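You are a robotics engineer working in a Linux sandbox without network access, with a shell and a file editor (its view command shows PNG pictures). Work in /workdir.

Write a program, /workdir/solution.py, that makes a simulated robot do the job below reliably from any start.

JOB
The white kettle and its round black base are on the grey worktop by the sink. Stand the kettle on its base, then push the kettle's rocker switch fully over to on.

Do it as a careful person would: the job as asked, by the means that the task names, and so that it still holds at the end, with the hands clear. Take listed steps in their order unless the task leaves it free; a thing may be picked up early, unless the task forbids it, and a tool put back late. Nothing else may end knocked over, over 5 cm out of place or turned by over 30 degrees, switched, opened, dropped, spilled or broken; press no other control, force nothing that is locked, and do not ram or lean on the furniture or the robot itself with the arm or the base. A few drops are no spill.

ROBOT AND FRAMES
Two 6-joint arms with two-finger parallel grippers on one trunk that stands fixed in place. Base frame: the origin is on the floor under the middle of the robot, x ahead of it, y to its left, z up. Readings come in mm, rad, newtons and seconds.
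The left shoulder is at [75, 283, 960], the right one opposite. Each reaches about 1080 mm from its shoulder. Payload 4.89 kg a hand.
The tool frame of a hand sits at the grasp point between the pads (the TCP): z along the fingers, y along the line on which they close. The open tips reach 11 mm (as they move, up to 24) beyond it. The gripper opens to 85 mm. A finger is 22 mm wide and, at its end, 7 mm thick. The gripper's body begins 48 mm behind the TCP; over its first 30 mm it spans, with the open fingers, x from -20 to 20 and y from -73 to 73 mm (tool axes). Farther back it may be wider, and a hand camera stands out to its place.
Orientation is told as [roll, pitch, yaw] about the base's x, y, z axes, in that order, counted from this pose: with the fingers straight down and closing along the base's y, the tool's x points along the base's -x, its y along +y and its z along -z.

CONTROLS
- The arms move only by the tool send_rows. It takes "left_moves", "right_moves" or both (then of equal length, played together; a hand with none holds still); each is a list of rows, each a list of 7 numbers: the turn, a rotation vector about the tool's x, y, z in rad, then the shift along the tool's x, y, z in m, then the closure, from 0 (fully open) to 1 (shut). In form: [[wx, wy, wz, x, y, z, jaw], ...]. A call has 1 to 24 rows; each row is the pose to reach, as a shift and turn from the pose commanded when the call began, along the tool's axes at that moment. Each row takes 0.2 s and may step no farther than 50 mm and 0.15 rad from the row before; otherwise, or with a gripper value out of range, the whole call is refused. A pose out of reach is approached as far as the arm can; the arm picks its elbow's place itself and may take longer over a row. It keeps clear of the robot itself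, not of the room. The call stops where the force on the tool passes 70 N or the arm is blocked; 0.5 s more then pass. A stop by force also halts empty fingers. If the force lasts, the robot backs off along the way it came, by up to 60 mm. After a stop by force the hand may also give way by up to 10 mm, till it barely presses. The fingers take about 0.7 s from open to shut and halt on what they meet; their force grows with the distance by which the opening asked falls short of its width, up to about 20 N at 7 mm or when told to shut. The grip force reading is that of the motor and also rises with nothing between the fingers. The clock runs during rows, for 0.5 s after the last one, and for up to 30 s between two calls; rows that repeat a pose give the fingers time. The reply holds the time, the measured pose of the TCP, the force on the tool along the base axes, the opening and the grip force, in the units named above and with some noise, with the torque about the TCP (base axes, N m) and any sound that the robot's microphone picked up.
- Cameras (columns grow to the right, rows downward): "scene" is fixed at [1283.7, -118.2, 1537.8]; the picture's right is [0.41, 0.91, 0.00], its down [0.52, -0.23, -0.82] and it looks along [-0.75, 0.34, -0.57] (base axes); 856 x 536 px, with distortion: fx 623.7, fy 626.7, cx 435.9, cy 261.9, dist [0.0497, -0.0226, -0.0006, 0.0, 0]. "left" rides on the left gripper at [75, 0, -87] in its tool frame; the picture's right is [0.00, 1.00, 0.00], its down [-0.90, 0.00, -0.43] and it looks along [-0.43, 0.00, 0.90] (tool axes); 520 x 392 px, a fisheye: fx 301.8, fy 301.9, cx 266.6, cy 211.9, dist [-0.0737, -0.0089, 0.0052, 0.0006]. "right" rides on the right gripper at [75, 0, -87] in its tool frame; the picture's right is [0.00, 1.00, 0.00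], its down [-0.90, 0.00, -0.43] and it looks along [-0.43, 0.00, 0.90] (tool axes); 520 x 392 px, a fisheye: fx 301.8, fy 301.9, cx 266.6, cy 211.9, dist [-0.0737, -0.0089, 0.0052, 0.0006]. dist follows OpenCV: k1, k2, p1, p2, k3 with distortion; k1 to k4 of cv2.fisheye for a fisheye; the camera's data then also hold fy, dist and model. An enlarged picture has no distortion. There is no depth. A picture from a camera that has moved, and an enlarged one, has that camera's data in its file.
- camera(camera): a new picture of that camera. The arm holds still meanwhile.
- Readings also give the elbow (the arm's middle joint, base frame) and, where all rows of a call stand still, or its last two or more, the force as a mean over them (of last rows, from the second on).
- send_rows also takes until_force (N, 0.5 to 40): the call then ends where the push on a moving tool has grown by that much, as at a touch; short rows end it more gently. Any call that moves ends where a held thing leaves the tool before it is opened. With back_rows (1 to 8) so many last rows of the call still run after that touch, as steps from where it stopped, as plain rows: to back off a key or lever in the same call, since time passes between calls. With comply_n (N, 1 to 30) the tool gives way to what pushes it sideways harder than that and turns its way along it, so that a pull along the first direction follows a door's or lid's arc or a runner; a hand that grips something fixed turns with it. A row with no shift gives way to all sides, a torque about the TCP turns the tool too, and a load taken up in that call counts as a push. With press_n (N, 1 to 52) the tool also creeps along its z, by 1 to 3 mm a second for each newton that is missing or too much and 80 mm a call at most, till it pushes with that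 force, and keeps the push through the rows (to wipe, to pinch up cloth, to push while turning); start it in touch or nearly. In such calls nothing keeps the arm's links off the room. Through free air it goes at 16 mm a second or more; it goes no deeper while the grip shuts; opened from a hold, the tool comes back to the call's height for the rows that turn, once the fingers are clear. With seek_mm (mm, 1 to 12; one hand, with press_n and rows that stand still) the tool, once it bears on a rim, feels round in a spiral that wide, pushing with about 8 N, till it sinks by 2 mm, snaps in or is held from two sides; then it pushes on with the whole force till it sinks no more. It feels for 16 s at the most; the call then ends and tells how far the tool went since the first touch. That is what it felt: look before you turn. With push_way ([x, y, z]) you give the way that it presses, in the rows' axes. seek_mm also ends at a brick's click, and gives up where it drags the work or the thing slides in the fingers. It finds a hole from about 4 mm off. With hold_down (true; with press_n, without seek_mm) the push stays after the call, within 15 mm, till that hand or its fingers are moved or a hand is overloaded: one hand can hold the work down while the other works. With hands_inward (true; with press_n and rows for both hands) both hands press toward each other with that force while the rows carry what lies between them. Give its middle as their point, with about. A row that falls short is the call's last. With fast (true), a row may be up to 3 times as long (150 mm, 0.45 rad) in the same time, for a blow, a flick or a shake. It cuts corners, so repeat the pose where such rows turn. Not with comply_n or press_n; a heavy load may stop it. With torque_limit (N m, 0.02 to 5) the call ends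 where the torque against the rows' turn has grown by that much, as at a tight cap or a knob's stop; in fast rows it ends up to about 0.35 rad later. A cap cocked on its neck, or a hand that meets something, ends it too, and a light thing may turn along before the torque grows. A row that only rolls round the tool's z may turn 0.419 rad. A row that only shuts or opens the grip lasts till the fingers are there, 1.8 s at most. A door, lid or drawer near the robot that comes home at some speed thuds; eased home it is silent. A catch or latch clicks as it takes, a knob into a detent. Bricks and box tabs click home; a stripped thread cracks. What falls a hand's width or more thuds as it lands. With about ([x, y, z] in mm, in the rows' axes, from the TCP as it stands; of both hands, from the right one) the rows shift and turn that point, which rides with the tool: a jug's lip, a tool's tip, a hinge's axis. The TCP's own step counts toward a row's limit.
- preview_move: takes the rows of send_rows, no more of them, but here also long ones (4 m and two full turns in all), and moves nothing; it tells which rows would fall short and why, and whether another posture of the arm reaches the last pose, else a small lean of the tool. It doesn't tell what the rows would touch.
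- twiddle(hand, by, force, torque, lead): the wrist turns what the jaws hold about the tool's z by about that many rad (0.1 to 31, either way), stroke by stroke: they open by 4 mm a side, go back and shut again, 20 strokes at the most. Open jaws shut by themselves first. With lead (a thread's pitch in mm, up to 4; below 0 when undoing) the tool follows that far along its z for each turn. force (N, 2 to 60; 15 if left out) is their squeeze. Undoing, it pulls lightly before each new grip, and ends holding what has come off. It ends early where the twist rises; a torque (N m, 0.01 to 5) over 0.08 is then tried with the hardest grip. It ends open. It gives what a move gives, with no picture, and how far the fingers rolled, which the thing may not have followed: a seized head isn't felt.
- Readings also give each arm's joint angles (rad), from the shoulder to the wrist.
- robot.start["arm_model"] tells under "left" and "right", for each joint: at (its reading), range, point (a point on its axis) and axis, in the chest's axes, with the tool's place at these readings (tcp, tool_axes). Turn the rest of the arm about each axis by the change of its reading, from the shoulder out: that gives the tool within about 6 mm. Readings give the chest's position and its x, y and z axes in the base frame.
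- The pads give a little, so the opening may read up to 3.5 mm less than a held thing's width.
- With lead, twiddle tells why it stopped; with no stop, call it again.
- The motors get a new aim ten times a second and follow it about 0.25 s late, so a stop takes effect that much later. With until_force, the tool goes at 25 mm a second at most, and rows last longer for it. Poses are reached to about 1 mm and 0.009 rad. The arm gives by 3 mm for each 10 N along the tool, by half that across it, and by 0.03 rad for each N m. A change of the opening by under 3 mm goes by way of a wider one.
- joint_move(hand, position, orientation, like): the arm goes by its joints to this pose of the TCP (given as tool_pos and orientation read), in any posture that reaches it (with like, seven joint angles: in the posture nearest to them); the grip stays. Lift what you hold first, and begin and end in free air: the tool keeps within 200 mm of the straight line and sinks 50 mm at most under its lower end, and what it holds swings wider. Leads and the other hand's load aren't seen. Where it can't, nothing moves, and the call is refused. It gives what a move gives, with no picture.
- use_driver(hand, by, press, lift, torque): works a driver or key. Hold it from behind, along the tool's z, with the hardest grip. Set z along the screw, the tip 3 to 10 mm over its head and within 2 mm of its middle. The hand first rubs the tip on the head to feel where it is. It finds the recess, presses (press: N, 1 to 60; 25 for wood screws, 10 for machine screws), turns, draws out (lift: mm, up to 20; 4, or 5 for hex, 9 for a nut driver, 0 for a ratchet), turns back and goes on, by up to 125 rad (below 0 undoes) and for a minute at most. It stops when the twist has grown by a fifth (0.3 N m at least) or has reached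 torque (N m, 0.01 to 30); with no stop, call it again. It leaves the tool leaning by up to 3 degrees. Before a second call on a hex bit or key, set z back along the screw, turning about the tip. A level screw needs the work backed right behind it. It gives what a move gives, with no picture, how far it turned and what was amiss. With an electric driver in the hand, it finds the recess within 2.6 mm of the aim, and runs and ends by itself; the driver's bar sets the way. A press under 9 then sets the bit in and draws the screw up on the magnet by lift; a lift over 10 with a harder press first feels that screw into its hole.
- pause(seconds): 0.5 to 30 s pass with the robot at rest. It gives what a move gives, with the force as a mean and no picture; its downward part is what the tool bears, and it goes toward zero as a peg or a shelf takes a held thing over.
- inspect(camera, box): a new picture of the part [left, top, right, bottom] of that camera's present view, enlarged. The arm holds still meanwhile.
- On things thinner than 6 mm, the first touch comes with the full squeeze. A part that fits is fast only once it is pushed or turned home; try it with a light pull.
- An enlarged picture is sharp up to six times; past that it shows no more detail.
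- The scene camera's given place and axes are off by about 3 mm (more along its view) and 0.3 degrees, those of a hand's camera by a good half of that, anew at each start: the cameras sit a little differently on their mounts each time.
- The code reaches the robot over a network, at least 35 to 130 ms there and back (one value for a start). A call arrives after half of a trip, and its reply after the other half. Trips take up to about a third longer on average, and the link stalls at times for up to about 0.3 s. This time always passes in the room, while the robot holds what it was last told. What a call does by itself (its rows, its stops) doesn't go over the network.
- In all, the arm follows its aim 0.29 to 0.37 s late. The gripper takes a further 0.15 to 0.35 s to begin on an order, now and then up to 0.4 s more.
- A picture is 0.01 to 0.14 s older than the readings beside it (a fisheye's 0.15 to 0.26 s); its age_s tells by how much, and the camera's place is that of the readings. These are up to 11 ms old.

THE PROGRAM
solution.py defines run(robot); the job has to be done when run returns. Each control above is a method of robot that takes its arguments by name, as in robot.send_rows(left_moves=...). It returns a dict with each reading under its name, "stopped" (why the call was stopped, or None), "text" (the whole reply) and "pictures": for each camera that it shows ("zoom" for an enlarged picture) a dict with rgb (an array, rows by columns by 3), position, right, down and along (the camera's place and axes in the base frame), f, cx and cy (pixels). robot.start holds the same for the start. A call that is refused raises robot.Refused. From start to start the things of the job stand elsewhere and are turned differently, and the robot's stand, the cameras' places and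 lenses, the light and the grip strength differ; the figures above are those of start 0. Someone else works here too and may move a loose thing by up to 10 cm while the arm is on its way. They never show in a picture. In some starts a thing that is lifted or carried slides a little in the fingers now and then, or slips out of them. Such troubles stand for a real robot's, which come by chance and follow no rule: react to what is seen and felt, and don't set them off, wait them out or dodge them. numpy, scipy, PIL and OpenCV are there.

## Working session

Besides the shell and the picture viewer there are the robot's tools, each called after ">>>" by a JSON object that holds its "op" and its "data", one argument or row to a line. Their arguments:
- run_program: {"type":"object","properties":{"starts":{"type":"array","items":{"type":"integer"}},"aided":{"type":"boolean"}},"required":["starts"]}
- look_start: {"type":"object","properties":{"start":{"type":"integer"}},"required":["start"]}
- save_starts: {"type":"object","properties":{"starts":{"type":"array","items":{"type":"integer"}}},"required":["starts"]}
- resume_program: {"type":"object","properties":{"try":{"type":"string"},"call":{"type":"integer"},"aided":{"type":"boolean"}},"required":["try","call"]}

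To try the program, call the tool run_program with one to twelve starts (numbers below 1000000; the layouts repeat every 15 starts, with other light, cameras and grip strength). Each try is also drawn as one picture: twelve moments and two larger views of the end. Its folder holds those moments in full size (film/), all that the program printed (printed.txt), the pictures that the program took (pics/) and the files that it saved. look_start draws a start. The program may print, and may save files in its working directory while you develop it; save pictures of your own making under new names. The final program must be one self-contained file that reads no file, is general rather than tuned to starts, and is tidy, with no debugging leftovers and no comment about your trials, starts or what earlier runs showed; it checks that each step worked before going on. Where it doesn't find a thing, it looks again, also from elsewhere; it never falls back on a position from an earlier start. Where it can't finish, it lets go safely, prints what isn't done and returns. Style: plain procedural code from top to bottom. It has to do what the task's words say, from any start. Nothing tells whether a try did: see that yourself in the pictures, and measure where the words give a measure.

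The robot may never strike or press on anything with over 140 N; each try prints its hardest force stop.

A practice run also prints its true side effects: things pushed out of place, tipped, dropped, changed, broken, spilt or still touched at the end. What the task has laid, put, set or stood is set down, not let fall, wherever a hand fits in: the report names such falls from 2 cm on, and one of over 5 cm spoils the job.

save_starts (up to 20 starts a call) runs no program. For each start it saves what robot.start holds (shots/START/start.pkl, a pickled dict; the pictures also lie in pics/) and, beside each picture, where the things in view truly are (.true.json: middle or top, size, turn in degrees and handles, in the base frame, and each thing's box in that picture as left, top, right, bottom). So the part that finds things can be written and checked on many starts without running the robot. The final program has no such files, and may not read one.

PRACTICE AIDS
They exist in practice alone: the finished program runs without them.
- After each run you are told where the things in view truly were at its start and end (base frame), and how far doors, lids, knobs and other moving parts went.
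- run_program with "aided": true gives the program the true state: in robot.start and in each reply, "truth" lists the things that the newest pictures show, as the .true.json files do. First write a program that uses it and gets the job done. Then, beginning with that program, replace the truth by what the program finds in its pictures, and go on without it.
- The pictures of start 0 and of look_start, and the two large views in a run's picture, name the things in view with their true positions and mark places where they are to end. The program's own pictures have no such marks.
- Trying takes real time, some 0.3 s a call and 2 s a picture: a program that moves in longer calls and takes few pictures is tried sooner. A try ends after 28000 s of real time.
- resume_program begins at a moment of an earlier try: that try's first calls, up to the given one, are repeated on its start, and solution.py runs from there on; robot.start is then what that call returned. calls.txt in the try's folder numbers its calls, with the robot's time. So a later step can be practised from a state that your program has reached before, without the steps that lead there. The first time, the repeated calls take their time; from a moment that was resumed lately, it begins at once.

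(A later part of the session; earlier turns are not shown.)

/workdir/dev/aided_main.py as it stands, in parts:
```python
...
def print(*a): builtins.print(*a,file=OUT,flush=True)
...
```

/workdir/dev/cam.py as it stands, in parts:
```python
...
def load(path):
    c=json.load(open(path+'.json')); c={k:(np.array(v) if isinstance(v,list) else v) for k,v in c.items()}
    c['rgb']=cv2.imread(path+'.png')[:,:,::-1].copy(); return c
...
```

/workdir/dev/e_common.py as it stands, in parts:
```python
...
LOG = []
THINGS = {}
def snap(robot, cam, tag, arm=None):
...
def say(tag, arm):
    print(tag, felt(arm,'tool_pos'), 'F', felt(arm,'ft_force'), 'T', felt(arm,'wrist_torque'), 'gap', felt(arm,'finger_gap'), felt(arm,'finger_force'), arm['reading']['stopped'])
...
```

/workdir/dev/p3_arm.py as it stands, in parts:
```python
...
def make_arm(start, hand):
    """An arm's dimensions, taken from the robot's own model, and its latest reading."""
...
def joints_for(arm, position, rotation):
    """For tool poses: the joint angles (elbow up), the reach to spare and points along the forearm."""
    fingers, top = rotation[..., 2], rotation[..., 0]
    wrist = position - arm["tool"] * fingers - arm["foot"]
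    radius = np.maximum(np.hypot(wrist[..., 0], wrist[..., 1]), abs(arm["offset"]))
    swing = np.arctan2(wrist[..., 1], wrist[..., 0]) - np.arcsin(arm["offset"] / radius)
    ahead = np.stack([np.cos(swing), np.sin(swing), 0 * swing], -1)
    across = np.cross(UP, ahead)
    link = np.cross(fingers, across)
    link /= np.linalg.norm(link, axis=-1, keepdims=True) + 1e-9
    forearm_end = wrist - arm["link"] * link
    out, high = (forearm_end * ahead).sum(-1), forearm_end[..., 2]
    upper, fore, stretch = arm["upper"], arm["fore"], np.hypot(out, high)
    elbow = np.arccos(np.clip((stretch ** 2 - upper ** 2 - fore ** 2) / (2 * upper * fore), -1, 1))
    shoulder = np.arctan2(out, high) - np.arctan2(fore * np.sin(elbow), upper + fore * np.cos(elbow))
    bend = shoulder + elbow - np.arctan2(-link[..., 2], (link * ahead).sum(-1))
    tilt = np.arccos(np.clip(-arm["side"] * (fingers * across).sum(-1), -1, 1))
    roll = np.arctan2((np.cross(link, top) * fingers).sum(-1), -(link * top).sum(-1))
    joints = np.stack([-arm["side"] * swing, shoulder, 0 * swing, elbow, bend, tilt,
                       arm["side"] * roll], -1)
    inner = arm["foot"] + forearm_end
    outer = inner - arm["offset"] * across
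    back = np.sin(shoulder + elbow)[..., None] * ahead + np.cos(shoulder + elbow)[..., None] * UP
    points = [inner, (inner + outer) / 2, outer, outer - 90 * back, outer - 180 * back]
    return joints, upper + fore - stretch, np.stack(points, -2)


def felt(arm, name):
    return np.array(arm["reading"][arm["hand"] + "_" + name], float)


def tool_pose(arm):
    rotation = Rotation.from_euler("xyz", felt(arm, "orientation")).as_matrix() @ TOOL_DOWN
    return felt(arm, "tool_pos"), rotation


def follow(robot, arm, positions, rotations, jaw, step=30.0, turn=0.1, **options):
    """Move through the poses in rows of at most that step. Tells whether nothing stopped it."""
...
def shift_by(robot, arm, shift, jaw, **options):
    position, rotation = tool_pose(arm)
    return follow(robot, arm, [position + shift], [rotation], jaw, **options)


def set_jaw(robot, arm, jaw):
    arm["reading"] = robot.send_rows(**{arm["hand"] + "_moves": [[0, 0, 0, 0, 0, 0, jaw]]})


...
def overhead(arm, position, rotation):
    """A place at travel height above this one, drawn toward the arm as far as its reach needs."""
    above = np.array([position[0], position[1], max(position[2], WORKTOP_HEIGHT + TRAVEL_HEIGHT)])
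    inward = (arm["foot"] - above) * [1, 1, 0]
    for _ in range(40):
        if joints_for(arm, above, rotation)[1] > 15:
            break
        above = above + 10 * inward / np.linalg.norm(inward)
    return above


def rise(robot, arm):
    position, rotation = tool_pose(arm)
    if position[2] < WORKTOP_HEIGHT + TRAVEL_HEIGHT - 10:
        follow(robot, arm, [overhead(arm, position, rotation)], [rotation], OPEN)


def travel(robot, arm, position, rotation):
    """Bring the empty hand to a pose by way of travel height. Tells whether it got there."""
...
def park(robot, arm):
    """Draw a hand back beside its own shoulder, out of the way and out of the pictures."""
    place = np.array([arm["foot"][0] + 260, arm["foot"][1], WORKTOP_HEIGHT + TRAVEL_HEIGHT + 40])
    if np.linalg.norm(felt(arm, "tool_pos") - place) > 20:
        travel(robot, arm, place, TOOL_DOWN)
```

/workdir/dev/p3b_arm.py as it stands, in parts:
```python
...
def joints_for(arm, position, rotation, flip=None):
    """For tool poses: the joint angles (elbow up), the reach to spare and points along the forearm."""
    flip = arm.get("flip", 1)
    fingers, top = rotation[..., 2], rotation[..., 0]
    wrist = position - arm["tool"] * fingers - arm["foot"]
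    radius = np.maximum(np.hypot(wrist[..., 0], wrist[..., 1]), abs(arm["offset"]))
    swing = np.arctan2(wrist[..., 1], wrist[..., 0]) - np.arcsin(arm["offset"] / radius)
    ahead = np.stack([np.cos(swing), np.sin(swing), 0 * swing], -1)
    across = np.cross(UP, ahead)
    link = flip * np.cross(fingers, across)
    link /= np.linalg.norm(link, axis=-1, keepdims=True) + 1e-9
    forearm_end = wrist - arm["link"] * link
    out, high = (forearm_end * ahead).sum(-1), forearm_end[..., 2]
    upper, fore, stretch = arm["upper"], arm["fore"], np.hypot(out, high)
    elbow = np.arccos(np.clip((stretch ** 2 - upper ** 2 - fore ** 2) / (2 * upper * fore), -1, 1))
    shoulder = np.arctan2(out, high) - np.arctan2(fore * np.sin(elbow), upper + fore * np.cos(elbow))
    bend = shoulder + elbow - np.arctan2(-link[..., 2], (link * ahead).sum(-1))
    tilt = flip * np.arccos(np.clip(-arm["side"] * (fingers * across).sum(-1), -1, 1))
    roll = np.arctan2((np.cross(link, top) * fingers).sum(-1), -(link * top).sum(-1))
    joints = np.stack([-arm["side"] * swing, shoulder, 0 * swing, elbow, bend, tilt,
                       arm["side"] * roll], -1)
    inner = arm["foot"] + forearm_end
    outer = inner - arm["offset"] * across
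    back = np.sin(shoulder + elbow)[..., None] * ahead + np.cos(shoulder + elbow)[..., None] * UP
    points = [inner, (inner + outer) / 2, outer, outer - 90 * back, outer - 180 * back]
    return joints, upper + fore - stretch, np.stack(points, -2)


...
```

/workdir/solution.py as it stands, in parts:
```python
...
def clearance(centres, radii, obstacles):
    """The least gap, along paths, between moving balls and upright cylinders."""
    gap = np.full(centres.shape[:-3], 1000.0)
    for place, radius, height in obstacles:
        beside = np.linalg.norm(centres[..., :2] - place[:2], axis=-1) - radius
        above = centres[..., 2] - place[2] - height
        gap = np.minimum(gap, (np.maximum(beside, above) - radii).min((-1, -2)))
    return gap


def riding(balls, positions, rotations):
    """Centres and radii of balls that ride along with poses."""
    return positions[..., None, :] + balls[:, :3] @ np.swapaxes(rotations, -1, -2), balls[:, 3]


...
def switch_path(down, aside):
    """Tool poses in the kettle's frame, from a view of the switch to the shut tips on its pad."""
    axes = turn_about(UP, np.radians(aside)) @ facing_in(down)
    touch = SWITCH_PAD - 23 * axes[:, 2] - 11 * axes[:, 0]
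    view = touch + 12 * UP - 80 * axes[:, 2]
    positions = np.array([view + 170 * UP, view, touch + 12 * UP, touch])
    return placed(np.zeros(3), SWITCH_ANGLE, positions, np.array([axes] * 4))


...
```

```bash
cd /workdir; mkdir -p dev/old; cp dev/p1_head.py dev/p3_arm.py dev/p4_plan.py dev/aided_main.py dev/old/
cat > dev/p1_head.py <<'E'
"""Stand the kettle on its base, then push its rocker switch over to on.

The kettle is too heavy to hang level from a pinch. The open jaws are therefore put round the
upright of its handle from the side and canted until they lock on it under the kettle's own weight.
Where the handle points the wrong way for that, the kettle is first swivelled on the worktop.

Lengths are in mm and angles in rad unless a name says degrees. The kettle's own frame has its
origin in the middle of the foot, x toward the handle and z up.
"""
import cv2
import numpy as np
from scipy.spatial.transform import Rotation

UP = np.array([0.0, 0.0, 1.0])
FLAT = np.array([1.0, 1.0, 0.0])
TOOL_DOWN = np.diag([-1.0, 1.0, -1.0])

WORKTOP_HEIGHT = 910.0
TRAVEL_HEIGHT = 360.0       # over the worktop, clear of all that stands on it
SEAT_HEIGHT = 16.0          # the kettle's foot over the worktop when it stands on its base
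CARRY_HEIGHT = 38.0         # the foot over the worktop while carried, clear of the base's rim
BASE_RADIUS, BASE_HEIGHT = 90.0, 22.0

HOLD_POINT = np.array([124.0, 0.0, 109.0])      # on the handle's upright
PINCH_POINT = np.array([104.0, 0.0, 172.0])     # on the handle's upper corner
LOOSE_CANT, TIGHT_CANT = 45.0, 58.0             # degrees
SWITCH_ANGLE = np.radians(-60)
SWITCH_PAD = np.array([112.0, 0.0, 26.0])

OPEN, SHUT = 0.0, 1.0


# ---------------------------------------------------------------- geometry

def turn_about(axis, angle):
    """Rotation matrices for one angle or an array of them."""
    angle = np.asarray(angle, float)
    matrices = Rotation.from_rotvec(np.outer(angle.ravel(), axis)).as_matrix()
    return matrices.reshape(angle.shape + (3, 3))


def wrap(angle):
    return (angle + np.pi) % (2 * np.pi) - np.pi


def bearing(vector):
    return np.arctan2(vector[..., 1], vector[..., 0])


def unit(vector):
    return vector / (np.linalg.norm(vector, axis=-1, keepdims=True) + 1e-9)


def apart(a, b):
    """The level distance between places."""
    return np.linalg.norm((a - b) * FLAT, axis=-1)


def aimed(heading, down, roll=0.0):
    """Tool axes from angles in degrees. Without roll the hand's camera is on top."""
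    return Rotation.from_euler("ZYZ", [heading, 90 + down, 180 + roll], degrees=True).as_matrix()


def placed(foot, yaw, positions, rotations):
    """Tool poses given in the kettle's frame, brought into the base frame."""
    turn = turn_about(UP, yaw)
    return foot + (turn @ positions[..., None])[..., 0], turn @ rotations


E
python3 - <<'E'
s=open('/workdir/dev/old/p3_arm.py').read()
s=s.replace('''    """For tool poses: the joint angles (elbow up), the reach to spare and points along the forearm."""
    fingers, top = rotation[..., 2], rotation[..., 0]
''','''    """For tool poses: the joint angles, the reach to spare and points along the forearm.

    The elbow is up. For a hand that is near level the wrist is flipped, so the forearm stays over it.
    """
    fingers, top = rotation[..., 2], rotation[..., 0]
    flip = np.where(fingers[..., 2] < -0.75, 1.0, -1.0)
''').replace('''    link = np.cross(fingers, across)
    link /= np.linalg.norm(link, axis=-1, keepdims=True) + 1e-9
''','''    link = flip[..., None] * unit(np.cross(fingers, across))
''').replace("tilt = np.arccos(","tilt = flip * np.arccos(")
s=s.replace('''    inward = (arm["foot"] - above) * [1, 1, 0]
''','''    inward = unit((arm["foot"] - above) * FLAT)
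''').replace("above + 10 * inward / np.linalg.norm(inward)","above + 10 * inward")
open('/workdir/dev/p3_arm.py','w').write(s)
E
cat > dev/p4_plan.py <<'E'
# ---------------------------------------------------------------- planning

HAND_BALLS = np.array([[0, 0, 0, 25], [0, 45, -50, 30], [0, -45, -50, 30], [0, 0, -90, 45],
                       [75, 0, -87, 30], [0, 0, -160, 45], [0, 0, -242, 65]], float)
KETTLE_BALLS = np.array([[0, 0, 80, 80], [124, 0, 90, 14], [56, -97, 30, 16]], float)
FOREARM_RADIUS = 65.0
TURNS = np.radians(np.arange(-230, 231, 10))


def clearance(centres, radii, obstacles):
    """The least gap, along paths, between moving balls and upright cylinders."""
    gap = np.full(centres.shape[:-3], 1000.0)
    for place, radius, height in obstacles:
        beside = apart(centres, place) - radius
        above = centres[..., 2] - place[2] - height
        gap = np.minimum(gap, (np.maximum(beside, above) - radii).min((-1, -2)))
    return gap


def riding(balls, positions, rotations):
    """Centres and radii of balls that ride along with poses."""
    return positions[..., None, :] + balls[:, :3] @ np.swapaxes(rotations, -1, -2), balls[:, 3]


def crowding(room):
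    return 0.3 * np.minimum(room - 80, 0) + 3 * np.minimum(room - 30, 0)


def merit(arm, positions, rotations, obstacles):
    """How good paths of the tool are, by reach, wrist and room; -inf where the arm cannot follow."""
    joints, spare, forearm = joints_for(arm, positions, rotations)
    within = (joints >= arm["range"][:, 0] * 0.99) & (joints <= arm["range"][:, 1] * 0.99)
    bent = np.abs(np.sin(joints[..., 5]))
    possible = (within.all(-1) & (bent > 0.25) & (spare > 4)).all(-1)
    possible &= (np.abs(np.diff(joints, axis=-2)) < 2.0).all((-1, -2))
    room = np.minimum(clearance(*riding(HAND_BALLS, positions, rotations), obstacles),
                      clearance(forearm, FOREARM_RADIUS, obstacles))
    score = 0.5 * np.minimum(spare.min(-1) - 40, 0) + 20 * (bent.min(-1) - 1) + crowding(room)
    return np.where(possible, score, -np.inf)


def hold_path():
    """Tool poses in the kettle's frame, from a side view of the handle to the jaws locked on it."""
    positions = HOLD_POINT - np.outer([140, 45, 0, 0], [0, 1, 0])
    return positions, np.array([aimed(90, 0, LOOSE_CANT)] * 3 + [aimed(90, 0, TIGHT_CANT)])


def pinch_path(down, aside):
    """Tool poses in the kettle's frame, from a view of the handle's top to the pads beside it."""
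    axes = aimed(180 + aside, down, 180)
    return PINCH_POINT - np.outer([90, 45, 0], axes[:, 2]), np.array([axes] * 3)


def switch_path(down, aside):
    """Tool poses in the kettle's frame, from a view of the switch to the shut tips on its pad."""
    axes = aimed(180 + aside, down)
    touch = SWITCH_PAD - 23 * axes[:, 2] + 11 * axes[:, 0]
    positions = np.array([touch + 12 * UP - 90 * axes[:, 2], touch + 12 * UP, touch])
    return placed(np.zeros(3), SWITCH_ANGLE, positions, np.array([axes] * 3))


def carry_path(kettle, seat, turn, bulge, part):
    """Places of the foot and yaws of the lifted kettle, at these parts of its way to the seat."""
    way = (seat - kettle["foot"]) * FLAT
    feet = (kettle["foot"] + np.outer(part, way)
            + np.outer(bulge * np.sin(np.pi * part), unit(np.cross(UP, way))))
    feet[:, 2] = seat[2] - SEAT_HEIGHT + CARRY_HEIGHT
    return feet, kettle["yaw"] + np.multiply.outer(turn, part)


def best_of(plans):
    return max([{"merit": -np.inf}] + plans, key=lambda plan: plan["merit"])


def press_merits(arm, foot, yaws, obstacles):
    """The ways to the switch, and their merits for each yaw of the kettle."""
    shapes = [(down, aside) for down in (35, 45, 60, 75) for aside in (0, -20, -40, 20)]
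    paths = [switch_path(*shape) for shape in shapes]
    costs = np.array([0.4 * (down - 35) + 0.3 * abs(aside) for down, aside in shapes])
    merits = [merit(arm, *placed(foot, yaws[:, None], *path), obstacles) for path in paths]
    return paths, merits - costs[:, None]


def plan_press(arms, kettle, obstacles):
    plans = []
    for arm in arms:
        paths, merits = press_merits(arm, kettle["foot"], np.array([kettle["yaw"]]), obstacles)
        plans.append({"merit": merits.max(), "arm": arm, "path": paths[merits.argmax()]})
    return best_of(plans)


def plan_carry(arms, kettle, base, obstacles):
    """The best arm, turn and way for taking the kettle to its base with the switch in reach."""
    seat, ends, path, plans = base + SEAT_HEIGHT * UP, kettle["yaw"] + TURNS, hold_path(), []
    for arm in arms:
        pick = merit(arm, *placed(kettle["foot"], kettle["yaw"], *path), obstacles)
        if np.isinf(pick):
            continue
        leave = merit(arm, *placed(seat, ends[:, None], *path), obstacles)
        press = press_merits(arm, seat, ends, obstacles)[1].max(0)
        for bulge in (0, 60, -60, 120, -120):
            feet, yaws = carry_path(kettle, seat, TURNS, bulge, np.linspace(0, 1, 11))
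            room = clearance(*riding(KETTLE_BALLS, feet, turn_about(UP, yaws)), obstacles)
            merits = (pick + merit(arm, *placed(feet, yaws, path[0][-1], path[1][-1]), obstacles)
                      + leave + press + crowding(room) - 0.2 * abs(bulge) - 4 * np.abs(TURNS))
            plans.append({"merit": merits.max(), "arm": arm, "turn": TURNS[merits.argmax()],
                          "bulge": bulge})
    return best_of(plans)


def plan_swivel(arms, kettle, base, obstacles):
    """The best turn of the kettle on the spot, judged together with the carry that is to follow."""
    foot, ends, plans = kettle["foot"], kettle["yaw"] + TURNS, []
    yaws = kettle["yaw"] + np.outer(TURNS, np.linspace(0, 1, 21))
    balls = riding(KETTLE_BALLS[1:], foot, turn_about(UP, yaws))
    room = np.minimum(clearance(*balls, obstacles),
                      clearance(*balls, [(base, BASE_RADIUS, BASE_HEIGHT)]) + 25)
    after = np.array([plan_carry(arms, {"foot": foot, "yaw": yaw}, base, obstacles)["merit"]
                      for yaw in ends])
    after += 3 * np.minimum(room - 30, 0) - 3 * np.abs(TURNS)
    after[np.abs(TURNS) < 0.2] = -np.inf
    for arm in arms:
        for down in (80, 65, 95, 110):
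            for aside in (0, 10, -10):
                path = pinch_path(down, aside)
                merits = np.min([merit(arm, *placed(foot, 0 * ends[:, None] + kettle["yaw"], *path), obstacles),
                                 merit(arm, *placed(foot, yaws, path[0][-1], path[1][-1]), obstacles),
                                 merit(arm, *placed(foot, ends[:, None], *path), obstacles)], 0)
                merits += after - 0.3 * abs(down - 80) - abs(aside) - 20
                plans.append({"merit": merits.max(), "arm": arm, "turn": TURNS[merits.argmax()],
                              "path": path})
    return best_of(plans)


E
cat > dev/t2.py <<'E'
import pickle,json,glob,time,numpy as np
for f in ('p1_head','p3_arm','p4_plan'): exec(open(f'/workdir/dev/{f}.py').read())
def layout(i):
    f=glob.glob(f'/workdir/shots/{i}/**/*scene*.true.json',recursive=True)[0]
    T=json.load(open(f)); T=T['things'] if isinstance(T,dict) else T
    T={t['name']:t for t in T}
    k=T['kettle']; y=np.radians(k['yaw']); C=np.array([*(np.array(k['centre'][:2])-31.5*np.array([np.cos(y),np.sin(y)])),910.])
    b=T['kettle base']; B=np.array([*b.get('top',b.get('centre'))[:2],910.])
    soap=T['dish soap bottle']['centre'][:2] if 'dish soap bottle' in T else ([655,604] if i==4 else None)
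    obs=[(np.array([*soap,910.]),45,205),(np.array([soap[0]+254,soap[1],910.]),60,280)] if soap else []
    st=pickle.load(open(f'/workdir/shots/{i}/start.pkl','rb'))
    return [make_arm(st,h) for h in ('left','right')],dict(foot=C,yaw=y),B,obs
if __name__=='__main__':
  for i in range(15):
    arms,k,B,obs=layout(i); t=time.time()
    c=plan_carry(arms,k,B,obs); s=plan_swivel(arms,k,B,obs)
    d=lambda p: (round(p['merit']),p['arm']['hand'],round(np.degrees(p['turn'])),p.get('bulge')) if np.isfinite(p['merit']) else None
    k2=dict(foot=k['foot'],yaw=k['yaw']+s.get('turn',0)); c2=plan_carry(arms,k2,B,obs)
    print(i,round(np.degrees(k['yaw'])),'carry',d(c),'swivel',d(s),np.degrees(np.arcsin(-s['path'][1][0][2,2])).round(),'->',round(np.degrees(wrap(k2['yaw']))),d(c2),'end',round(np.degrees(wrap(k2['yaw']+c2['turn']))),round(time.time()-t,1))
E
python3 dev/t2.py
```

```text
0 127 carry None swivel (-31, 'left', 120, None) 80.0 -> -113 (-3, 'left', 10, 0) end -103 0.7
1 153 carry None swivel (-38, 'left', 110, None) 80.0 -> -97 (-12, 'left', 0, 0) end -97 0.6
2 119 carry None swivel (-30, 'left', 130, None) 80.0 -> -111 (-3, 'left', 10, 0) end -101 0.7
3 136 carry (-957, 'left', 40, 0) swivel (-32, 'left', 120, None) 80.0 -> -104 (-2, 'left', 0, 0) end -104 0.6
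4 -62 carry (-24, 'left', -40, 0) swivel (-35, 'left', -40, None) 70.0 -> -102 (-2, 'left', 0, 0) end -102 0.5
5 45 carry None swivel (-35, 'left', 210, None) 80.0 -> -105 (-3, 'left', 0, 0) end -105 0.6
6 45 carry None swivel (-38, 'left', 200, None) 85.0 -> -115 (-3, 'left', 10, 0) end -105 0.5
7 -26 carry None swivel (-37, 'left', -80, None) 70.0 -> -106 (-2, 'left', 0, 0) end -106 0.3
8 -134 carry None swivel (-37, 'left', 40, None) 85.0 -> -94 (-10, 'left', -20, 0) end -114 0.3
9 -155 carry None swivel (-28, 'right', 60, None) 80.0 -> -95 (-5, 'right', -30, 0) end -125 0.2
10 133 carry None swivel (-43, 'left', 130, None) 80.0 -> -97 (-3, 'left', 0, 0) end -97 0.6
11 145 carry (-1277, 'left', 40, 0) swivel (-29, 'left', 110, None) 80.0 -> -105 (-3, 'left', 0, 0) end -105 0.6
12 -158 carry None swivel (-30, 'left', 60, None) 80.0 -> -98 (-7, 'left', 0, 0) end -98 0.4
13 -50 carry None swivel (-36, 'left', -60, None) 70.0 -> -110 (-2, 'left', 0, 0) end -110 0.3
14 -127 carry None swivel (-26, 'left', 40, None) 80.0 -> -87 (-3, 'left', -10, 0) end -97 0.2
```

>>> {"op": "save_starts", "data": {
  "starts": [15,16,17,18,19,20,21,22,23,24,25,26,27,28,29,30,31,32,33,34]
}}

```text
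shots/15: start.pkl, pics/000_scene.true.json, pics/000_right.true.json, pics/000_left.true.json
shots/16: start.pkl, pics/000_scene.true.json, pics/000_right.true.json, pics/000_left.true.json
shots/17: start.pkl, pics/000_scene.true.json, pics/000_right.true.json, pics/000_left.true.json
shots/18: start.pkl, pics/000_scene.true.json, pics/000_right.true.json, pics/000_left.true.json
shots/19: start.pkl, pics/000_scene.true.json, pics/000_right.true.json, pics/000_left.true.json
shots/20: start.pkl, pics/000_scene.true.json, pics/000_right.true.json, pics/000_left.true.json
shots/21: start.pkl, pics/000_scene.true.json, pics/000_right.true.json, pics/000_left.true.json
shots/22: start.pkl, pics/000_scene.true.json, pics/000_right.true.json, pics/000_left.true.json
shots/23: start.pkl, pics/000_scene.true.json, pics/000_right.true.json, pics/000_left.true.json
shots/24: start.pkl, pics/000_scene.true.json, pics/000_right.true.json, pics/000_left.true.json
shots/25: start.pkl, pics/000_scene.true.json, pics/000_right.true.json, pics/000_left.true.json
shots/26: start.pkl, pics/000_scene.true.json, pics/000_right.true.json, pics/000_left.true.json
shots/27: start.pkl, pics/000_scene.true.json, pics/000_right.true.json, pics/000_left.true.json
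shots/28: start.pkl, pics/000_scene.true.json, pics/000_right.true.json, pics/000_left.true.json
shots/29: start.pkl, pics/000_scene.true.json, pics/000_right.true.json, pics/000_left.true.json
shots/30: start.pkl, pics/000_scene.true.json, pics/000_right.true.json, pics/000_left.true.json
shots/31: start.pkl, pics/000_scene.true.json, pics/000_right.true.json, pics/000_left.true.json
shots/32: start.pkl, pics/000_scene.true.json, pics/000_right.true.json, pics/000_left.true.json
shots/33: start.pkl, pics/000_scene.true.json, pics/000_right.true.json, pics/000_left.true.json
shots/34: start.pkl, pics/000_scene.true.json, pics/000_right.true.json, pics/000_left.true.json
```

```bash
cd /workdir; cat > dev/e_full.py <<'E'
def zoom(robot, cam, pic, place, size, tag, arm=None):
    c = {k: (np.array(v, float) if isinstance(v, (list, tuple)) else v) for k, v in pic.items()}
    d = place - c['position']; z = d @ c['along']
    u, v = c['cx'] + c['f']*(d @ c['right'])/z, c['cy'] + c['f']*(d @ c['down'])/z
    H, W = c['rgb'].shape[:2]; r = c['f']*size/z
    box = [max(0, u-r), max(0, v-r), min(W, u+r), min(H, v+r)]
    try: rr = robot.inspect(camera=cam, box=[int(b) for b in box])
    except robot.Refused as e: print('zoom refused', e); return
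    LOG.append(dict(tag=tag, pic=rr['pictures']['zoom'], truth=dict(THINGS), reading=arm and {k: v for k, v in arm['reading'].items() if k not in ('pictures', 'truth', 'text')}, hand=arm and arm['hand']))
def view_from(robot, arm, target, back, tag):
    heading = bearing(target - arm['foot'])
    position = target - back*np.array([np.cos(heading), np.sin(heading), 0]) + TRAVEL_HEIGHT*UP
    ok = travel(robot, arm, position, aimed(np.degrees(heading), 40))
    if not ok: print('view travel failed', arm['reading']['stopped'])
    return snap(robot, arm['hand'], tag, arm)
def torque_mean(robot, arm, n=4):
    T = []
    for _ in range(n):
        arm['reading'] = robot.pause(seconds=0.5); T.append([*felt(arm, 'wrist_torque'), *felt(arm, 'ft_force')])
    print('   torques', np.round(T, 2)[:, :3].tolist())
    return np.mean(T, 0)
def obstacles():
    return [(np.array([*THINGS[n]['centre'][:2], 910.]), r, h) for n, r, h in (('dish soap bottle', 45, 205), ('spray bottle', 60, 280)) if n in THINGS]
def job(robot):
    arms = [make_arm(robot.start, h) for h in ('left', 'right')]
    kettle, base = snap(robot, 'scene', 'start'); sp = LOG[-1]['pic']
    zoom(robot, 'scene', sp, kettle['foot']+100*UP, 200, 'zoomk'); zoom(robot, 'scene', sp, base, 160, 'zoomb')
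    arm = min(arms, key=lambda a: apart(a['foot'], kettle['foot'])); h = arm['hand']
    for other in arms:
        if other is not arm: park(robot, other)
    view_from(robot, arm, kettle['foot'], 280, 'far')
    for attempt in range(4):
        kettle, base = view_from(robot, arm, base, 200, 'near')
        obs = obstacles()
        carry, swivel = plan_carry(arms, kettle, base, obs), plan_swivel(arms, kettle, base, obs)
        print('plans', carry['merit'], swivel['merit'], np.degrees(swivel.get('turn', 0)))
        if swivel['merit'] > carry['merit']:
            P, R = placed(kettle['foot'], kettle['yaw'], *swivel['path'])
            if not travel(robot, arm, P[0], R[0]): print('travel failed')
            k2, base = snap(robot, h, 'toplook', arm)
            if apart(k2['foot'], kettle['foot']) > 10: print('MOVED'); continue
            if not follow(robot, arm, P[1:], R[1:], OPEN, step=10, until_force=6): print('pinch approach stopped')
            set_jaw(robot, arm, SHUT); say('pinch', arm)
            yaws = kettle['yaw'] + swivel['turn']*np.linspace(0, 1, 25)[1:]
            P, R = placed(kettle['foot'], yaws, swivel['path'][0][-1], swivel['path'][1][-1])
            follow(robot, arm, P, R, SHUT, step=12, turn=0.09); say('swivelled', arm)
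            set_jaw(robot, arm, OPEN)
            P, R = placed(kettle['foot'], yaws[-1], *swivel['path'])
            follow(robot, arm, P[-2::-1], R[-2::-1], OPEN)
            snap(robot, h, 'topafter', arm)
            continue
        P, R = placed(kettle['foot'], kettle['yaw'], *hold_path())
        if not travel(robot, arm, P[0], R[0]): print('travel failed')
        k2, base = snap(robot, h, 'look', arm)
        if apart(k2['foot'], kettle['foot']) > 10: print('MOVED'); continue
        follow(robot, arm, P[1:2], R[1:2], OPEN)
        tare = torque_mean(robot, arm, 2)
        snap(robot, h, 'close', arm)
        if not follow(robot, arm, P[2:3], R[2:3], OPEN, step=8, until_force=6): print('insert stopped')
        follow(robot, arm, P[3:], R[3:], OPEN, turn=0.04); say('canted', arm); z0 = felt(arm, 'tool_pos')[2]
        s = np.linspace(0, 1, 24); part = s**3*(10 - 15*s + 6*s*s)
        seat = base + SEAT_HEIGHT*UP
        feet, yaws = carry_path(kettle, seat, carry['turn'], carry['bulge'], part)
        P, R = placed(feet, yaws, hold_path()[0][-1], hold_path()[1][-1])
        follow(robot, arm, P[:1], R[:1], OPEN, step=4); T = torque_mean(robot, arm); say('lifted', arm)
        snap(robot, h, 'lifted', arm); k3, b3 = snap(robot, 'scene', 'liftedscene', arm)
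        if apart(b3, base) > 8: print('BASE MOVED')
        ok = follow(robot, arm, P[1:], R[1:], OPEN, step=45, turn=0.14, until_force=8); say('carried', arm)
        T = torque_mean(robot, arm, 6); r = np.array([T[1], -T[0], 0]); print('   W', T[5], 'lever', np.linalg.norm(r)/-T[5]*1000)
        axis = felt(arm, 'tool_pos') + 124*unit(r); print('   axis by torque', axis.round(1), np.degrees(bearing(-r)).round(1))
        k3, b3 = snap(robot, h, 'over', arm); snap(robot, 'scene', 'overscene', arm); zoom(robot, 'scene', LOG[-1]['pic'], base+80*UP, 200, 'overzoom', arm)
        if apart(b3, base) > 8: print('BASE MOVED')
        shift_by(robot, arm, (b3-axis)*FLAT, OPEN, step=1.5)
        shift_by(robot, arm, -(CARRY_HEIGHT-SEAT_HEIGHT+8)*UP, OPEN, step=1.2, until_force=10); say('set', arm); print('   height', felt(arm, 'tool_pos')[2]-z0)
        snap(robot, h, 'set', arm)
        p, rot = tool_pose(arm)
        loose = rot @ turn_about(UP, np.radians(LOOSE_CANT-TIGHT_CANT))
        follow(robot, arm, [p-2*UP], [loose], OPEN, turn=0.03); say('loose', arm)
        follow(robot, arm, [p-2*UP-140*rot[:, 2]*FLAT], [loose], OPEN, step=15); say('out', arm)
        kettle, base = snap(robot, h, 'after', arm); snap(robot, 'scene', 'afterscene', arm); zoom(robot, 'scene', LOG[-1]['pic'], base+80*UP, 200, 'afterzoom', arm)
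        if apart(kettle['foot'], base) < 7: break
    press = plan_press([arm], kettle, obstacles())
    P, R = placed(kettle['foot'], kettle['yaw'], *press['path'])
    follow(robot, arm, P[:1], R[:1], OPEN)
    snap(robot, h, 'switch', arm)
    follow(robot, arm, P[1:2], R[1:2], SHUT); set_jaw(robot, arm, SHUT)
    shift_by(robot, arm, -32*UP, SHUT, step=1.5, until_force=7)
    print('press', (felt(arm, 'tool_pos')-P[-1]).round(1), felt(arm, 'ft_force'), 'click' in arm['reading']['text'])
    follow(robot, arm, P[1::-1], R[1::-1], SHUT); set_jaw(robot, arm, OPEN)
    snap(robot, h, 'lamp', arm)
    rise(robot, arm)
E
cat dev/p1_head.py dev/p3_arm.py dev/p4_plan.py dev/e_common.py dev/e_full.py > solution.py
```

```text
(no output)
```

>>> {"op": "run_program", "data": {
  "starts": [0,6,7],
  "aided": true
}}

```text
start 0: the program ran to its end; ended at 109 s after 69 calls; force stops 0; side effects: none; picture: runs/017_start0/film.png
truly, at the start (base frame, mm): kettle middle [727.0, 178.0, 1008.0], turned 127.0 degrees; kettle base top [940.0, 259.0, 927.0], turned -135.0 degrees; kettle switch middle [789.0, 256.0, 932.0], turned to -0.0 degrees (shut 0.0, open 14.0); dish soap pump middle [655.0, 533.0, 1101.0], slid to -0.0 (shut 0.0, open 12.0); kettle lid middle [743.0, 156.0, 1109.0], turned to -0.0 degrees (shut 0.0, open 82.0); dish soap bottle middle [663.0, 536.0, 996.0], turned -20.0 degrees
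truly, at the end (base frame, mm): kettle middle [933.0, 232.0, 1024.0], turned -104.0 degrees; kettle switch middle [834.0, 232.0, 939.0], turned to 14.0 degrees (shut 0.0, open 14.0); kettle lid middle [940.0, 259.0, 1125.0], turned to -0.0 degrees (shut 0.0, open 82.0); dish soap pump middle [655.0, 533.0, 1101.0], slid to -0.0 (shut 0.0, open 12.0); kettle base middle [940.0, 259.0, 921.0], turned -45.0 degrees; spray bottle trigger middle [908.0, 571.0, 1135.0], turned to -0.0 degrees (shut 0.0, open 20.0); dish soap bottle middle [663.0, 536.0, 996.0], turned -20.0 degrees
truly, parts that move: kettle switch turns from 0 (shut) to 14 (open) degrees: -0 at the start, -0 to 14 on the way, 14 at the end; dish soap pump slides from 0 (shut) to 12 (open) mm: -0 at the start, -0 to -0 on the way, -0 at the end; kettle lid turns from 0 (shut) to 82 (open) degrees: -0 at the start, -0 to -0 on the way, -0 at the end; spray bottle trigger turns from 0 (shut) to 20 (open) degrees: -0 at the start, -0 to -0 on the way, -0 at the end

start 6: the program ran to its end; ended at 123 s after 70 calls; force stops 0; side effects: none; picture: runs/017_start6/film.png
truly, at the start (base frame, mm): kettle middle [715.0, 182.0, 1008.0], turned 45.0 degrees; kettle base top [905.0, 294.0, 927.0], turned -135.0 degrees; kettle switch middle [801.0, 131.0, 932.0], turned to -0.0 degrees (shut 0.0, open 14.0); kettle lid middle [695.0, 163.0, 1109.0], turned to -0.0 degrees (shut 0.0, open 82.0); dish soap pump middle [620.0, 568.0, 1101.0], slid to -0.0 (shut 0.0, open 12.0); dish soap bottle middle [628.0, 571.0, 996.0], turned -20.0 degrees
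truly, at the end (base frame, mm): kettle middle [898.0, 263.0, 1024.0], turned -106.0 degrees; kettle switch middle [800.0, 267.0, 939.0], turned to 14.0 degrees (shut 0.0, open 14.0); kettle lid middle [906.0, 290.0, 1125.0], turned to -0.0 degrees (shut 0.0, open 82.0); kettle base middle [905.0, 294.0, 921.0], turned -45.0 degrees; spray bottle trigger middle [873.0, 607.0, 1135.0], turned to -0.0 degrees (shut 0.0, open 20.0); dish soap bottle middle [628.0, 571.0, 996.0], turned -20.0 degrees
truly, parts that move: kettle switch turns from 0 (shut) to 14 (open) degrees: -0 at the start, -0 to 14 on the way, 14 at the end; kettle lid turns from 0 (shut) to 82 (open) degrees: -0 at the start, -0 to -0 on the way, -0 at the end; dish soap pump slides from 0 (shut) to 12 (open) mm: -0 at the start, -0 to -0 on the way, -0 at the end; spray bottle trigger turns from 0 (shut) to 20 (open) degrees: -0 at the start, -0 to -0 on the way, -0 at the end

start 7: the program ran to its end; ended at 114 s after 69 calls; force stops 0; side effects: none; picture: runs/017_start7/film.png
truly, at the start (base frame, mm): kettle middle [756.0, 144.0, 1008.0], turned -26.0 degrees; kettle base top [976.0, 223.0, 927.0], turned -135.0 degrees; kettle switch middle [735.0, 47.0, 932.0], turned to -0.0 degrees (shut 0.0, open 14.0); kettle lid middle [731.0, 157.0, 1109.0], turned to -0.0 degrees (shut 0.0, open 82.0); dish soap pump middle [690.0, 498.0, 1101.0], slid to -0.0 (shut 0.0, open 12.0)
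truly, at the end (base frame, mm): kettle middle [967.0, 193.0, 1024.0], turned -105.0 degrees; kettle switch middle [869.0, 195.0, 939.0], turned to 14.0 degrees (shut 0.0, open 14.0); kettle lid middle [975.0, 220.0, 1125.0], turned to -0.0 degrees (shut 0.0, open 82.0); dish soap pump middle [690.0, 498.0, 1101.0], slid to -0.0 (shut 0.0, open 12.0); dish soap bottle middle [699.0, 501.0, 996.0], turned -20.0 degrees; spray bottle trigger middle [944.0, 536.0, 1135.0], turned to -0.0 degrees (shut 0.0, open 20.0); kettle base middle [976.0, 223.0, 921.0], turned -45.0 degrees
truly, parts that move: kettle switch turns from 0 (shut) to 14 (open) degrees: -0 at the start, -0 to 14 on the way, 14 at the end; kettle lid turns from 0 (shut) to 82 (open) degrees: -0 at the start, -0 to -0 on the way, -0 at the end; dish soap pump slides from 0 (shut) to 12 (open) mm: -0 at the start, -0 to -0 on the way, -0 at the end; spray bottle trigger turns from 0 (shut) to 20 (open) degrees: -0 at the start, -0 to -0 on the way, -0 at the end
```

```bash
cd /workdir; cat runs/017_start0/notes.txt | cut -c1-190 | sed 's/ seen True//'; for s in 6 7; do echo == $s; grep -E "canted|lifted |carried|axis|over:|set |height|after:|press|MOVED|stopped|fail|W " runs/017_start$s/notes.txt | cut -c1-150| sed 's/ seen True//'; done
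```

```text
  start: kettle [746. 153. 910.] 127.0 tilt 0 base [940. 259.]
  far: kettle [746. 153. 910.] 127.0 tilt 0 base [940. 259.]
  near: kettle [746. 153. 910.] 127.0 tilt 0 base [940. 259.]
plans -inf -30.720882821299952 119.99999999999999
  toplook: kettle [746. 153. 910.] 127.0 tilt 0 base [940. 259.]
pinch [ 686.   233.6 1081.3] F [-2.1 -0.2  0.7] T [ 0.    0.   -0.03] gap 23.5 19.8 None
swivelled [ 704.2   57.5 1081.5] F [-2.3  0.  -1.5] T [ 0.04  0.26 -0.23] gap 23.5 20.0 None
  topafter: kettle [745. 149. 910.] -114.0 tilt 0 base [940. 259.]
  near: kettle [745. 149. 910.] -114.0 tilt 0 base [940. 259.]
plans -2.9707566486711015 -34.41037903281166 20.0
  look: kettle [745. 149. 910.] -114.0 tilt 0 base [940. 259.]
   torques [[0.0, -0.02, 0.02], [-0.02, -0.01, -0.02]]
  close: kettle [745. 149. 910.] -114.0 tilt 0 base [940. 259.]
canted [ 695.    35.1 1020.1] F [ 1.3  1.9 -1.4] T [-0.56  0.15  0.  ] gap 85.7 0.0 None
   torques [[-1.35, 0.6, 0.01], [-1.37, 0.59, 0.02], [-1.36, 0.61, 0.0], [-1.32, 0.61, 0.01]]
lifted [ 694.6   34.7 1055.7] F [  0.    0.3 -13.4] T [-1.32  0.61  0.01] gap 85.7 0.9 None
  lifted: kettle [745. 148. 941.] -114.0 tilt 1 base [940. 259.]
  liftedscene: kettle [745. 148. 941.] -114.0 tilt 1 base [940. 259.]
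carried [ 909.   138.2 1064.5] F [ -0.1   0.4 -13.1] T [-1.44  0.35 -0.05] gap 85.7 0.3 None
   torques [[-1.43, 0.36, -0.02], [-1.45, 0.38, 0.01], [-1.46, 0.36, -0.03], [-1.45, 0.38, 0.01], [-1.43, 0.32, -0.01], [-1.43, 0.36, 0.0]]
   W -13.9 lever 106.90179743676582
   axis by torque [ 939.   258.4 1064.6] -104.0
  over: kettle [939. 259. 951.] -104.0 tilt 1 base [940. 259.]
  overscene: kettle [939. 259. 951.] -104.0 tilt 1 base [940. 259.]
set [ 910.4  140.3 1038. ] F [-0.7 -2.1 -4.5] T [-1.24  0.32 -0.01] gap 85.7 0.0 None
   height 17.899999999999977
  set: kettle [940. 261. 924.] -104.0 tilt 1 base [940. 259.]
loose [ 910.   141.5 1036. ] F [ 0.4 -0.5 -0.2] T [ 0.01 -0.01  0.  ] gap 85.2 0.0 None
out [ 774.4  174.7 1036.4] F [ 0.3 -0.4  0.5] T [-0.02  0.01 -0.03] gap 85.2 0.1 None
  after: kettle [941. 263. 926.] -104.0 tilt 0 base [940. 259.]
  afterscene: kettle [941. 263. 926.] -104.0 tilt 0 base [940. 259.]
  switch: kettle [941. 263. 926.] -104.0 tilt 0 base [940. 259.]
press [ -0.4  -0.1 -10.2] [-0.8 -0.8  0.7] True
  lamp: kettle [941. 263. 926.] -104.0 tilt 0 base [940. 259.]
== 6
  topafter: kettle [694. 158. 910.] -116.0 tilt 0 base [905. 294.]
canted [ 639.8   47.3 1018.8] F [ 1.   0.9 -0.6] T [-0.49  0.11  0.01] gap 85.4 0.8 None
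lifted [ 639.5   46.  1054.4] F [  0.1   0.  -13.9] T [-1.32  0.63  0.02] gap 85.4 0.5 None
carried [ 870.6  173.9 1067.6] F [  0.2   0.1 -13.3] T [-1.45  0.38  0.02] gap 85.4 0.5 None
   W -14.083333333333334 lever 106.00597908927107
   axis by torque [ 903.8  293.3 1067.7] -105.5
  over: kettle [905. 293. 958.] -106.0 tilt 1 base [905. 294.]
set [ 873.6  175.5 1037.6] F [ -0.3   0.  -13.7] T [-1.42  0.39 -0.01] gap 85.4 1.0 None
   height 18.799999999999955
  after: kettle [907. 293. 926.] -106.0 tilt 0 base [905. 294.]
press [ -0.7  -0.8 -10.5] [ 0.2 -0.6  0.3] True
== 7
  topafter: kettle [725. 155. 910.] -105.0 tilt 0 base [976. 223.]
canted [ 693.    36.5 1017.6] F [ 1.1  4.4 -0.3] T [-0.34  0.03 -0.02] gap 85.2 1.0 None
lifted [ 692.9   34.2 1055.1] F [ -0.3   0.  -13.8] T [-1.45  0.38  0.01] gap 85.7 1.0 None
carried [ 944.5  101.6 1064.3] F [ -0.2   0.1 -12.9] T [-1.43  0.41 -0.01] gap 85.7 0.8 None
   W -14.133333333333333 lever 106.52965364503716
   axis by torque [ 977.4  221.4 1064.5] -105.1
  over: kettle [977. 221. 956.] -105.0 tilt 1 base [976. 223.]
set [ 943.6  103.9 1033.8] F [ -0.4   0.1 -13.8] T [-1.45  0.36  0.02] gap 85.7 0.9 None
   height 16.199999999999932
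  after: kettle [975. 223. 926.] -105.0 tilt 0 base [976. 223.]
press [ -1.7  -0.6 -10.6] [-0.7  0.8  1.7] True
```

```bash
cd /workdir; cat > dev/sheet.py <<'E'
import sys,pickle,numpy as np,cv2
def sheet(items,cols,w=390,h=294,out='/workdir/dev/v.png'):
    T=[]
    for tag,im in items:
        s=min(w/im.shape[1],h/im.shape[0]); r=cv2.resize(np.ascontiguousarray(im[:,:,::-1]),None,fx=s,fy=s,interpolation=cv2.INTER_AREA)
        t=np.zeros((h,w,3),np.uint8); t[:r.shape[0],:r.shape[1]]=r[:h,:w]; cv2.putText(t,str(tag),(3,14),0,.5,(0,255,255),1); T.append(t)
    while len(T)%cols: T.append(T[0]*0)
    cv2.imwrite(out,np.vstack([np.hstack(T[i:i+cols]) for i in range(0,len(T),cols)]))
if __name__=='__main__':
    L=pickle.load(open(sys.argv[1]+'/log.pkl','rb'))
    sheet([(l['tag'],l['pic']['rgb']) for l in L if l['tag'] not in sys.argv[2:]],4)
E
python3 dev/sheet.py runs/017_start0 start liftedscene overscene afterscene set topafter
```

```text
(no output)
```

View /workdir/dev/v.png

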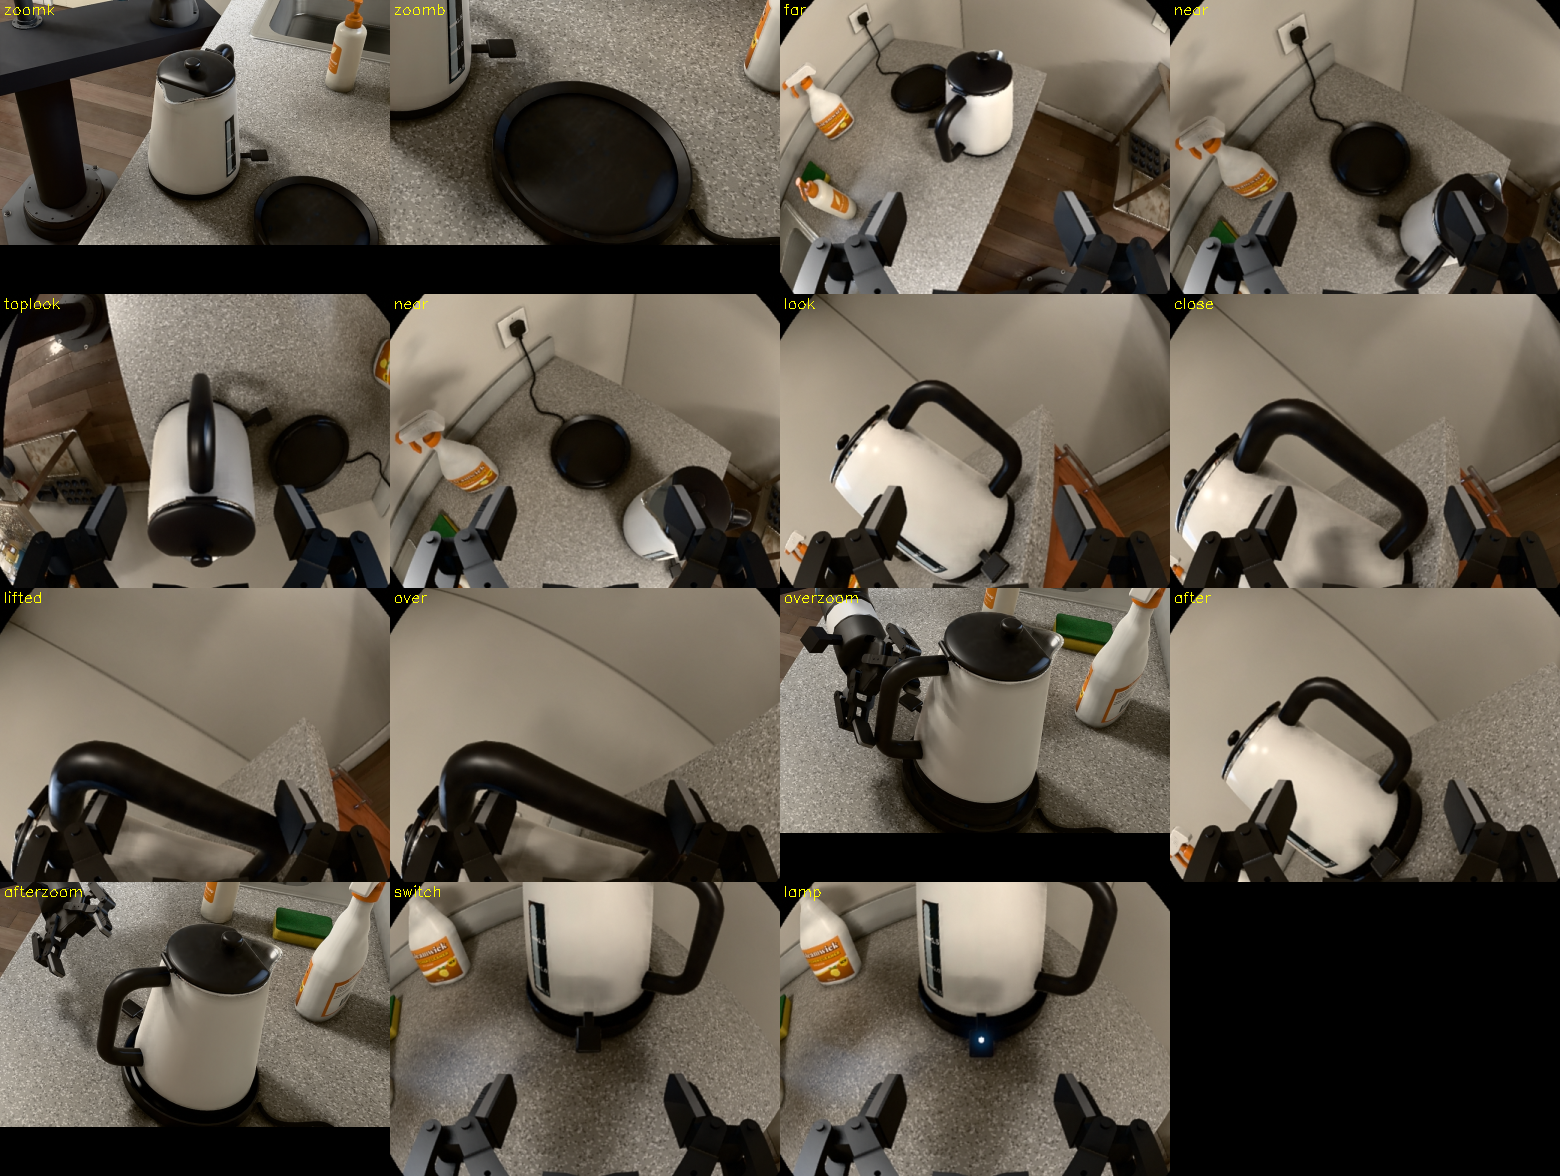

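```bash
cd /workdir; grep -E "^set" runs/017_start0/notes.txt runs/014_start8/notes.txt | head -3; python3 - <<'E'
import pickle,numpy as np
from scipy.spatial.transform import Rotation
for s in (0,6,7):
    L=pickle.load(open(f'/workdir/runs/017_start{s}/log.pkl','rb'))
    for l in L:
        if l['tag'] in('close','lifted','over','set'):
            R=Rotation.from_euler('xyz',l['reading']['left_orientation']).as_matrix()@np.diag([-1,1,-1.])
            print(s,l['tag'],'pitch',np.degrees(np.arcsin(R[2,2])).round(1),'cant',np.degrees(np.arccos(R[2,0])).round(1),l['reading']['left_tool_pos'], l['reading']['stopped'])
E
sed -n 1,80p runs/017_start0/calls.txt | cut -c1-110 | tail -32
```

```text
runs/017_start0/notes.txt:set [ 910.4  140.3 1038. ] F [-0.7 -2.1 -4.5] T [-1.24  0.32 -0.01] gap 85.7 0.0 None
runs/014_start8/notes.txt:set [ 705.2  251.2 1022.4] F [-0.4 -1.1 -8. ] T [-1.06  1.06  0.  ] gap 73.0 11.6 stopped in row 20 (left hand): the force on the tool changed by as much as was asked; the commanded pose now lies on the row's line, as far along as the tool got
runs/014_start8/notes.txt:set [ 703.5  249.7 1010.9] F [-2.3 -1.1 -2.5] T [-0.89  0.83 -0.02] gap 81.8 12.3 None
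0 close pitch -0.2 cant 44.8 [652.0, 53.6, 1018.0] None
0 lifted pitch 0.0 cant 56.5 [694.6, 34.7, 1055.7] None
0 over pitch 0.4 cant 58.0 [909.0, 138.1, 1064.6] None
0 set pitch 0.5 cant 58.3 [910.4, 140.3, 1038.0] None
6 close pitch -0.4 cant 45.1 [599.0, 66.1, 1018.9] None
6 lifted pitch -0.4 cant 56.3 [639.5, 46.0, 1054.4] None
6 over pitch 0.5 cant 58.1 [870.6, 173.8, 1067.7] None
6 set pitch 0.5 cant 58.1 [873.6, 175.5, 1037.6] None
7 close pitch -0.3 cant 44.9 [651.2, 47.4, 1019.5] None
7 lifted pitch -0.3 cant 55.9 [692.9, 34.2, 1055.1] None
7 over pitch 0.1 cant 58.3 [945.0, 101.7, 1064.5] None
7 set pitch 0.1 cant 58.3 [943.6, 103.9, 1033.8] None
38 59.8 s pause
39 60.9 s pause
40 60.9 s camera
41 61.0 s camera
42 72.1 s send_rows
43 73.2 s pause
44 74.3 s pause
45 75.4 s pause
46 76.4 s pause
47 77.5 s pause
48 78.6 s pause
49 78.7 s camera
50 78.8 s camera
51 78.8 s inspect
52 79.8 s send_rows
53 85.3 s send_rows
54 86.4 s send_rows
55 86.5 s camera
56 88.8 s send_rows
57 91.5 s send_rows
58 91.6 s camera
59 91.7 s camera
60 91.8 s inspect
61 95.1 s send_rows
62 95.2 s camera
63 97.1 s send_rows
64 98.1 s send_rows
65 102.9 s send_rows
66 104.6 s send_rows
67 106.5 s send_rows
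68 106.6 s camera
69 109.0 s send_rows
```

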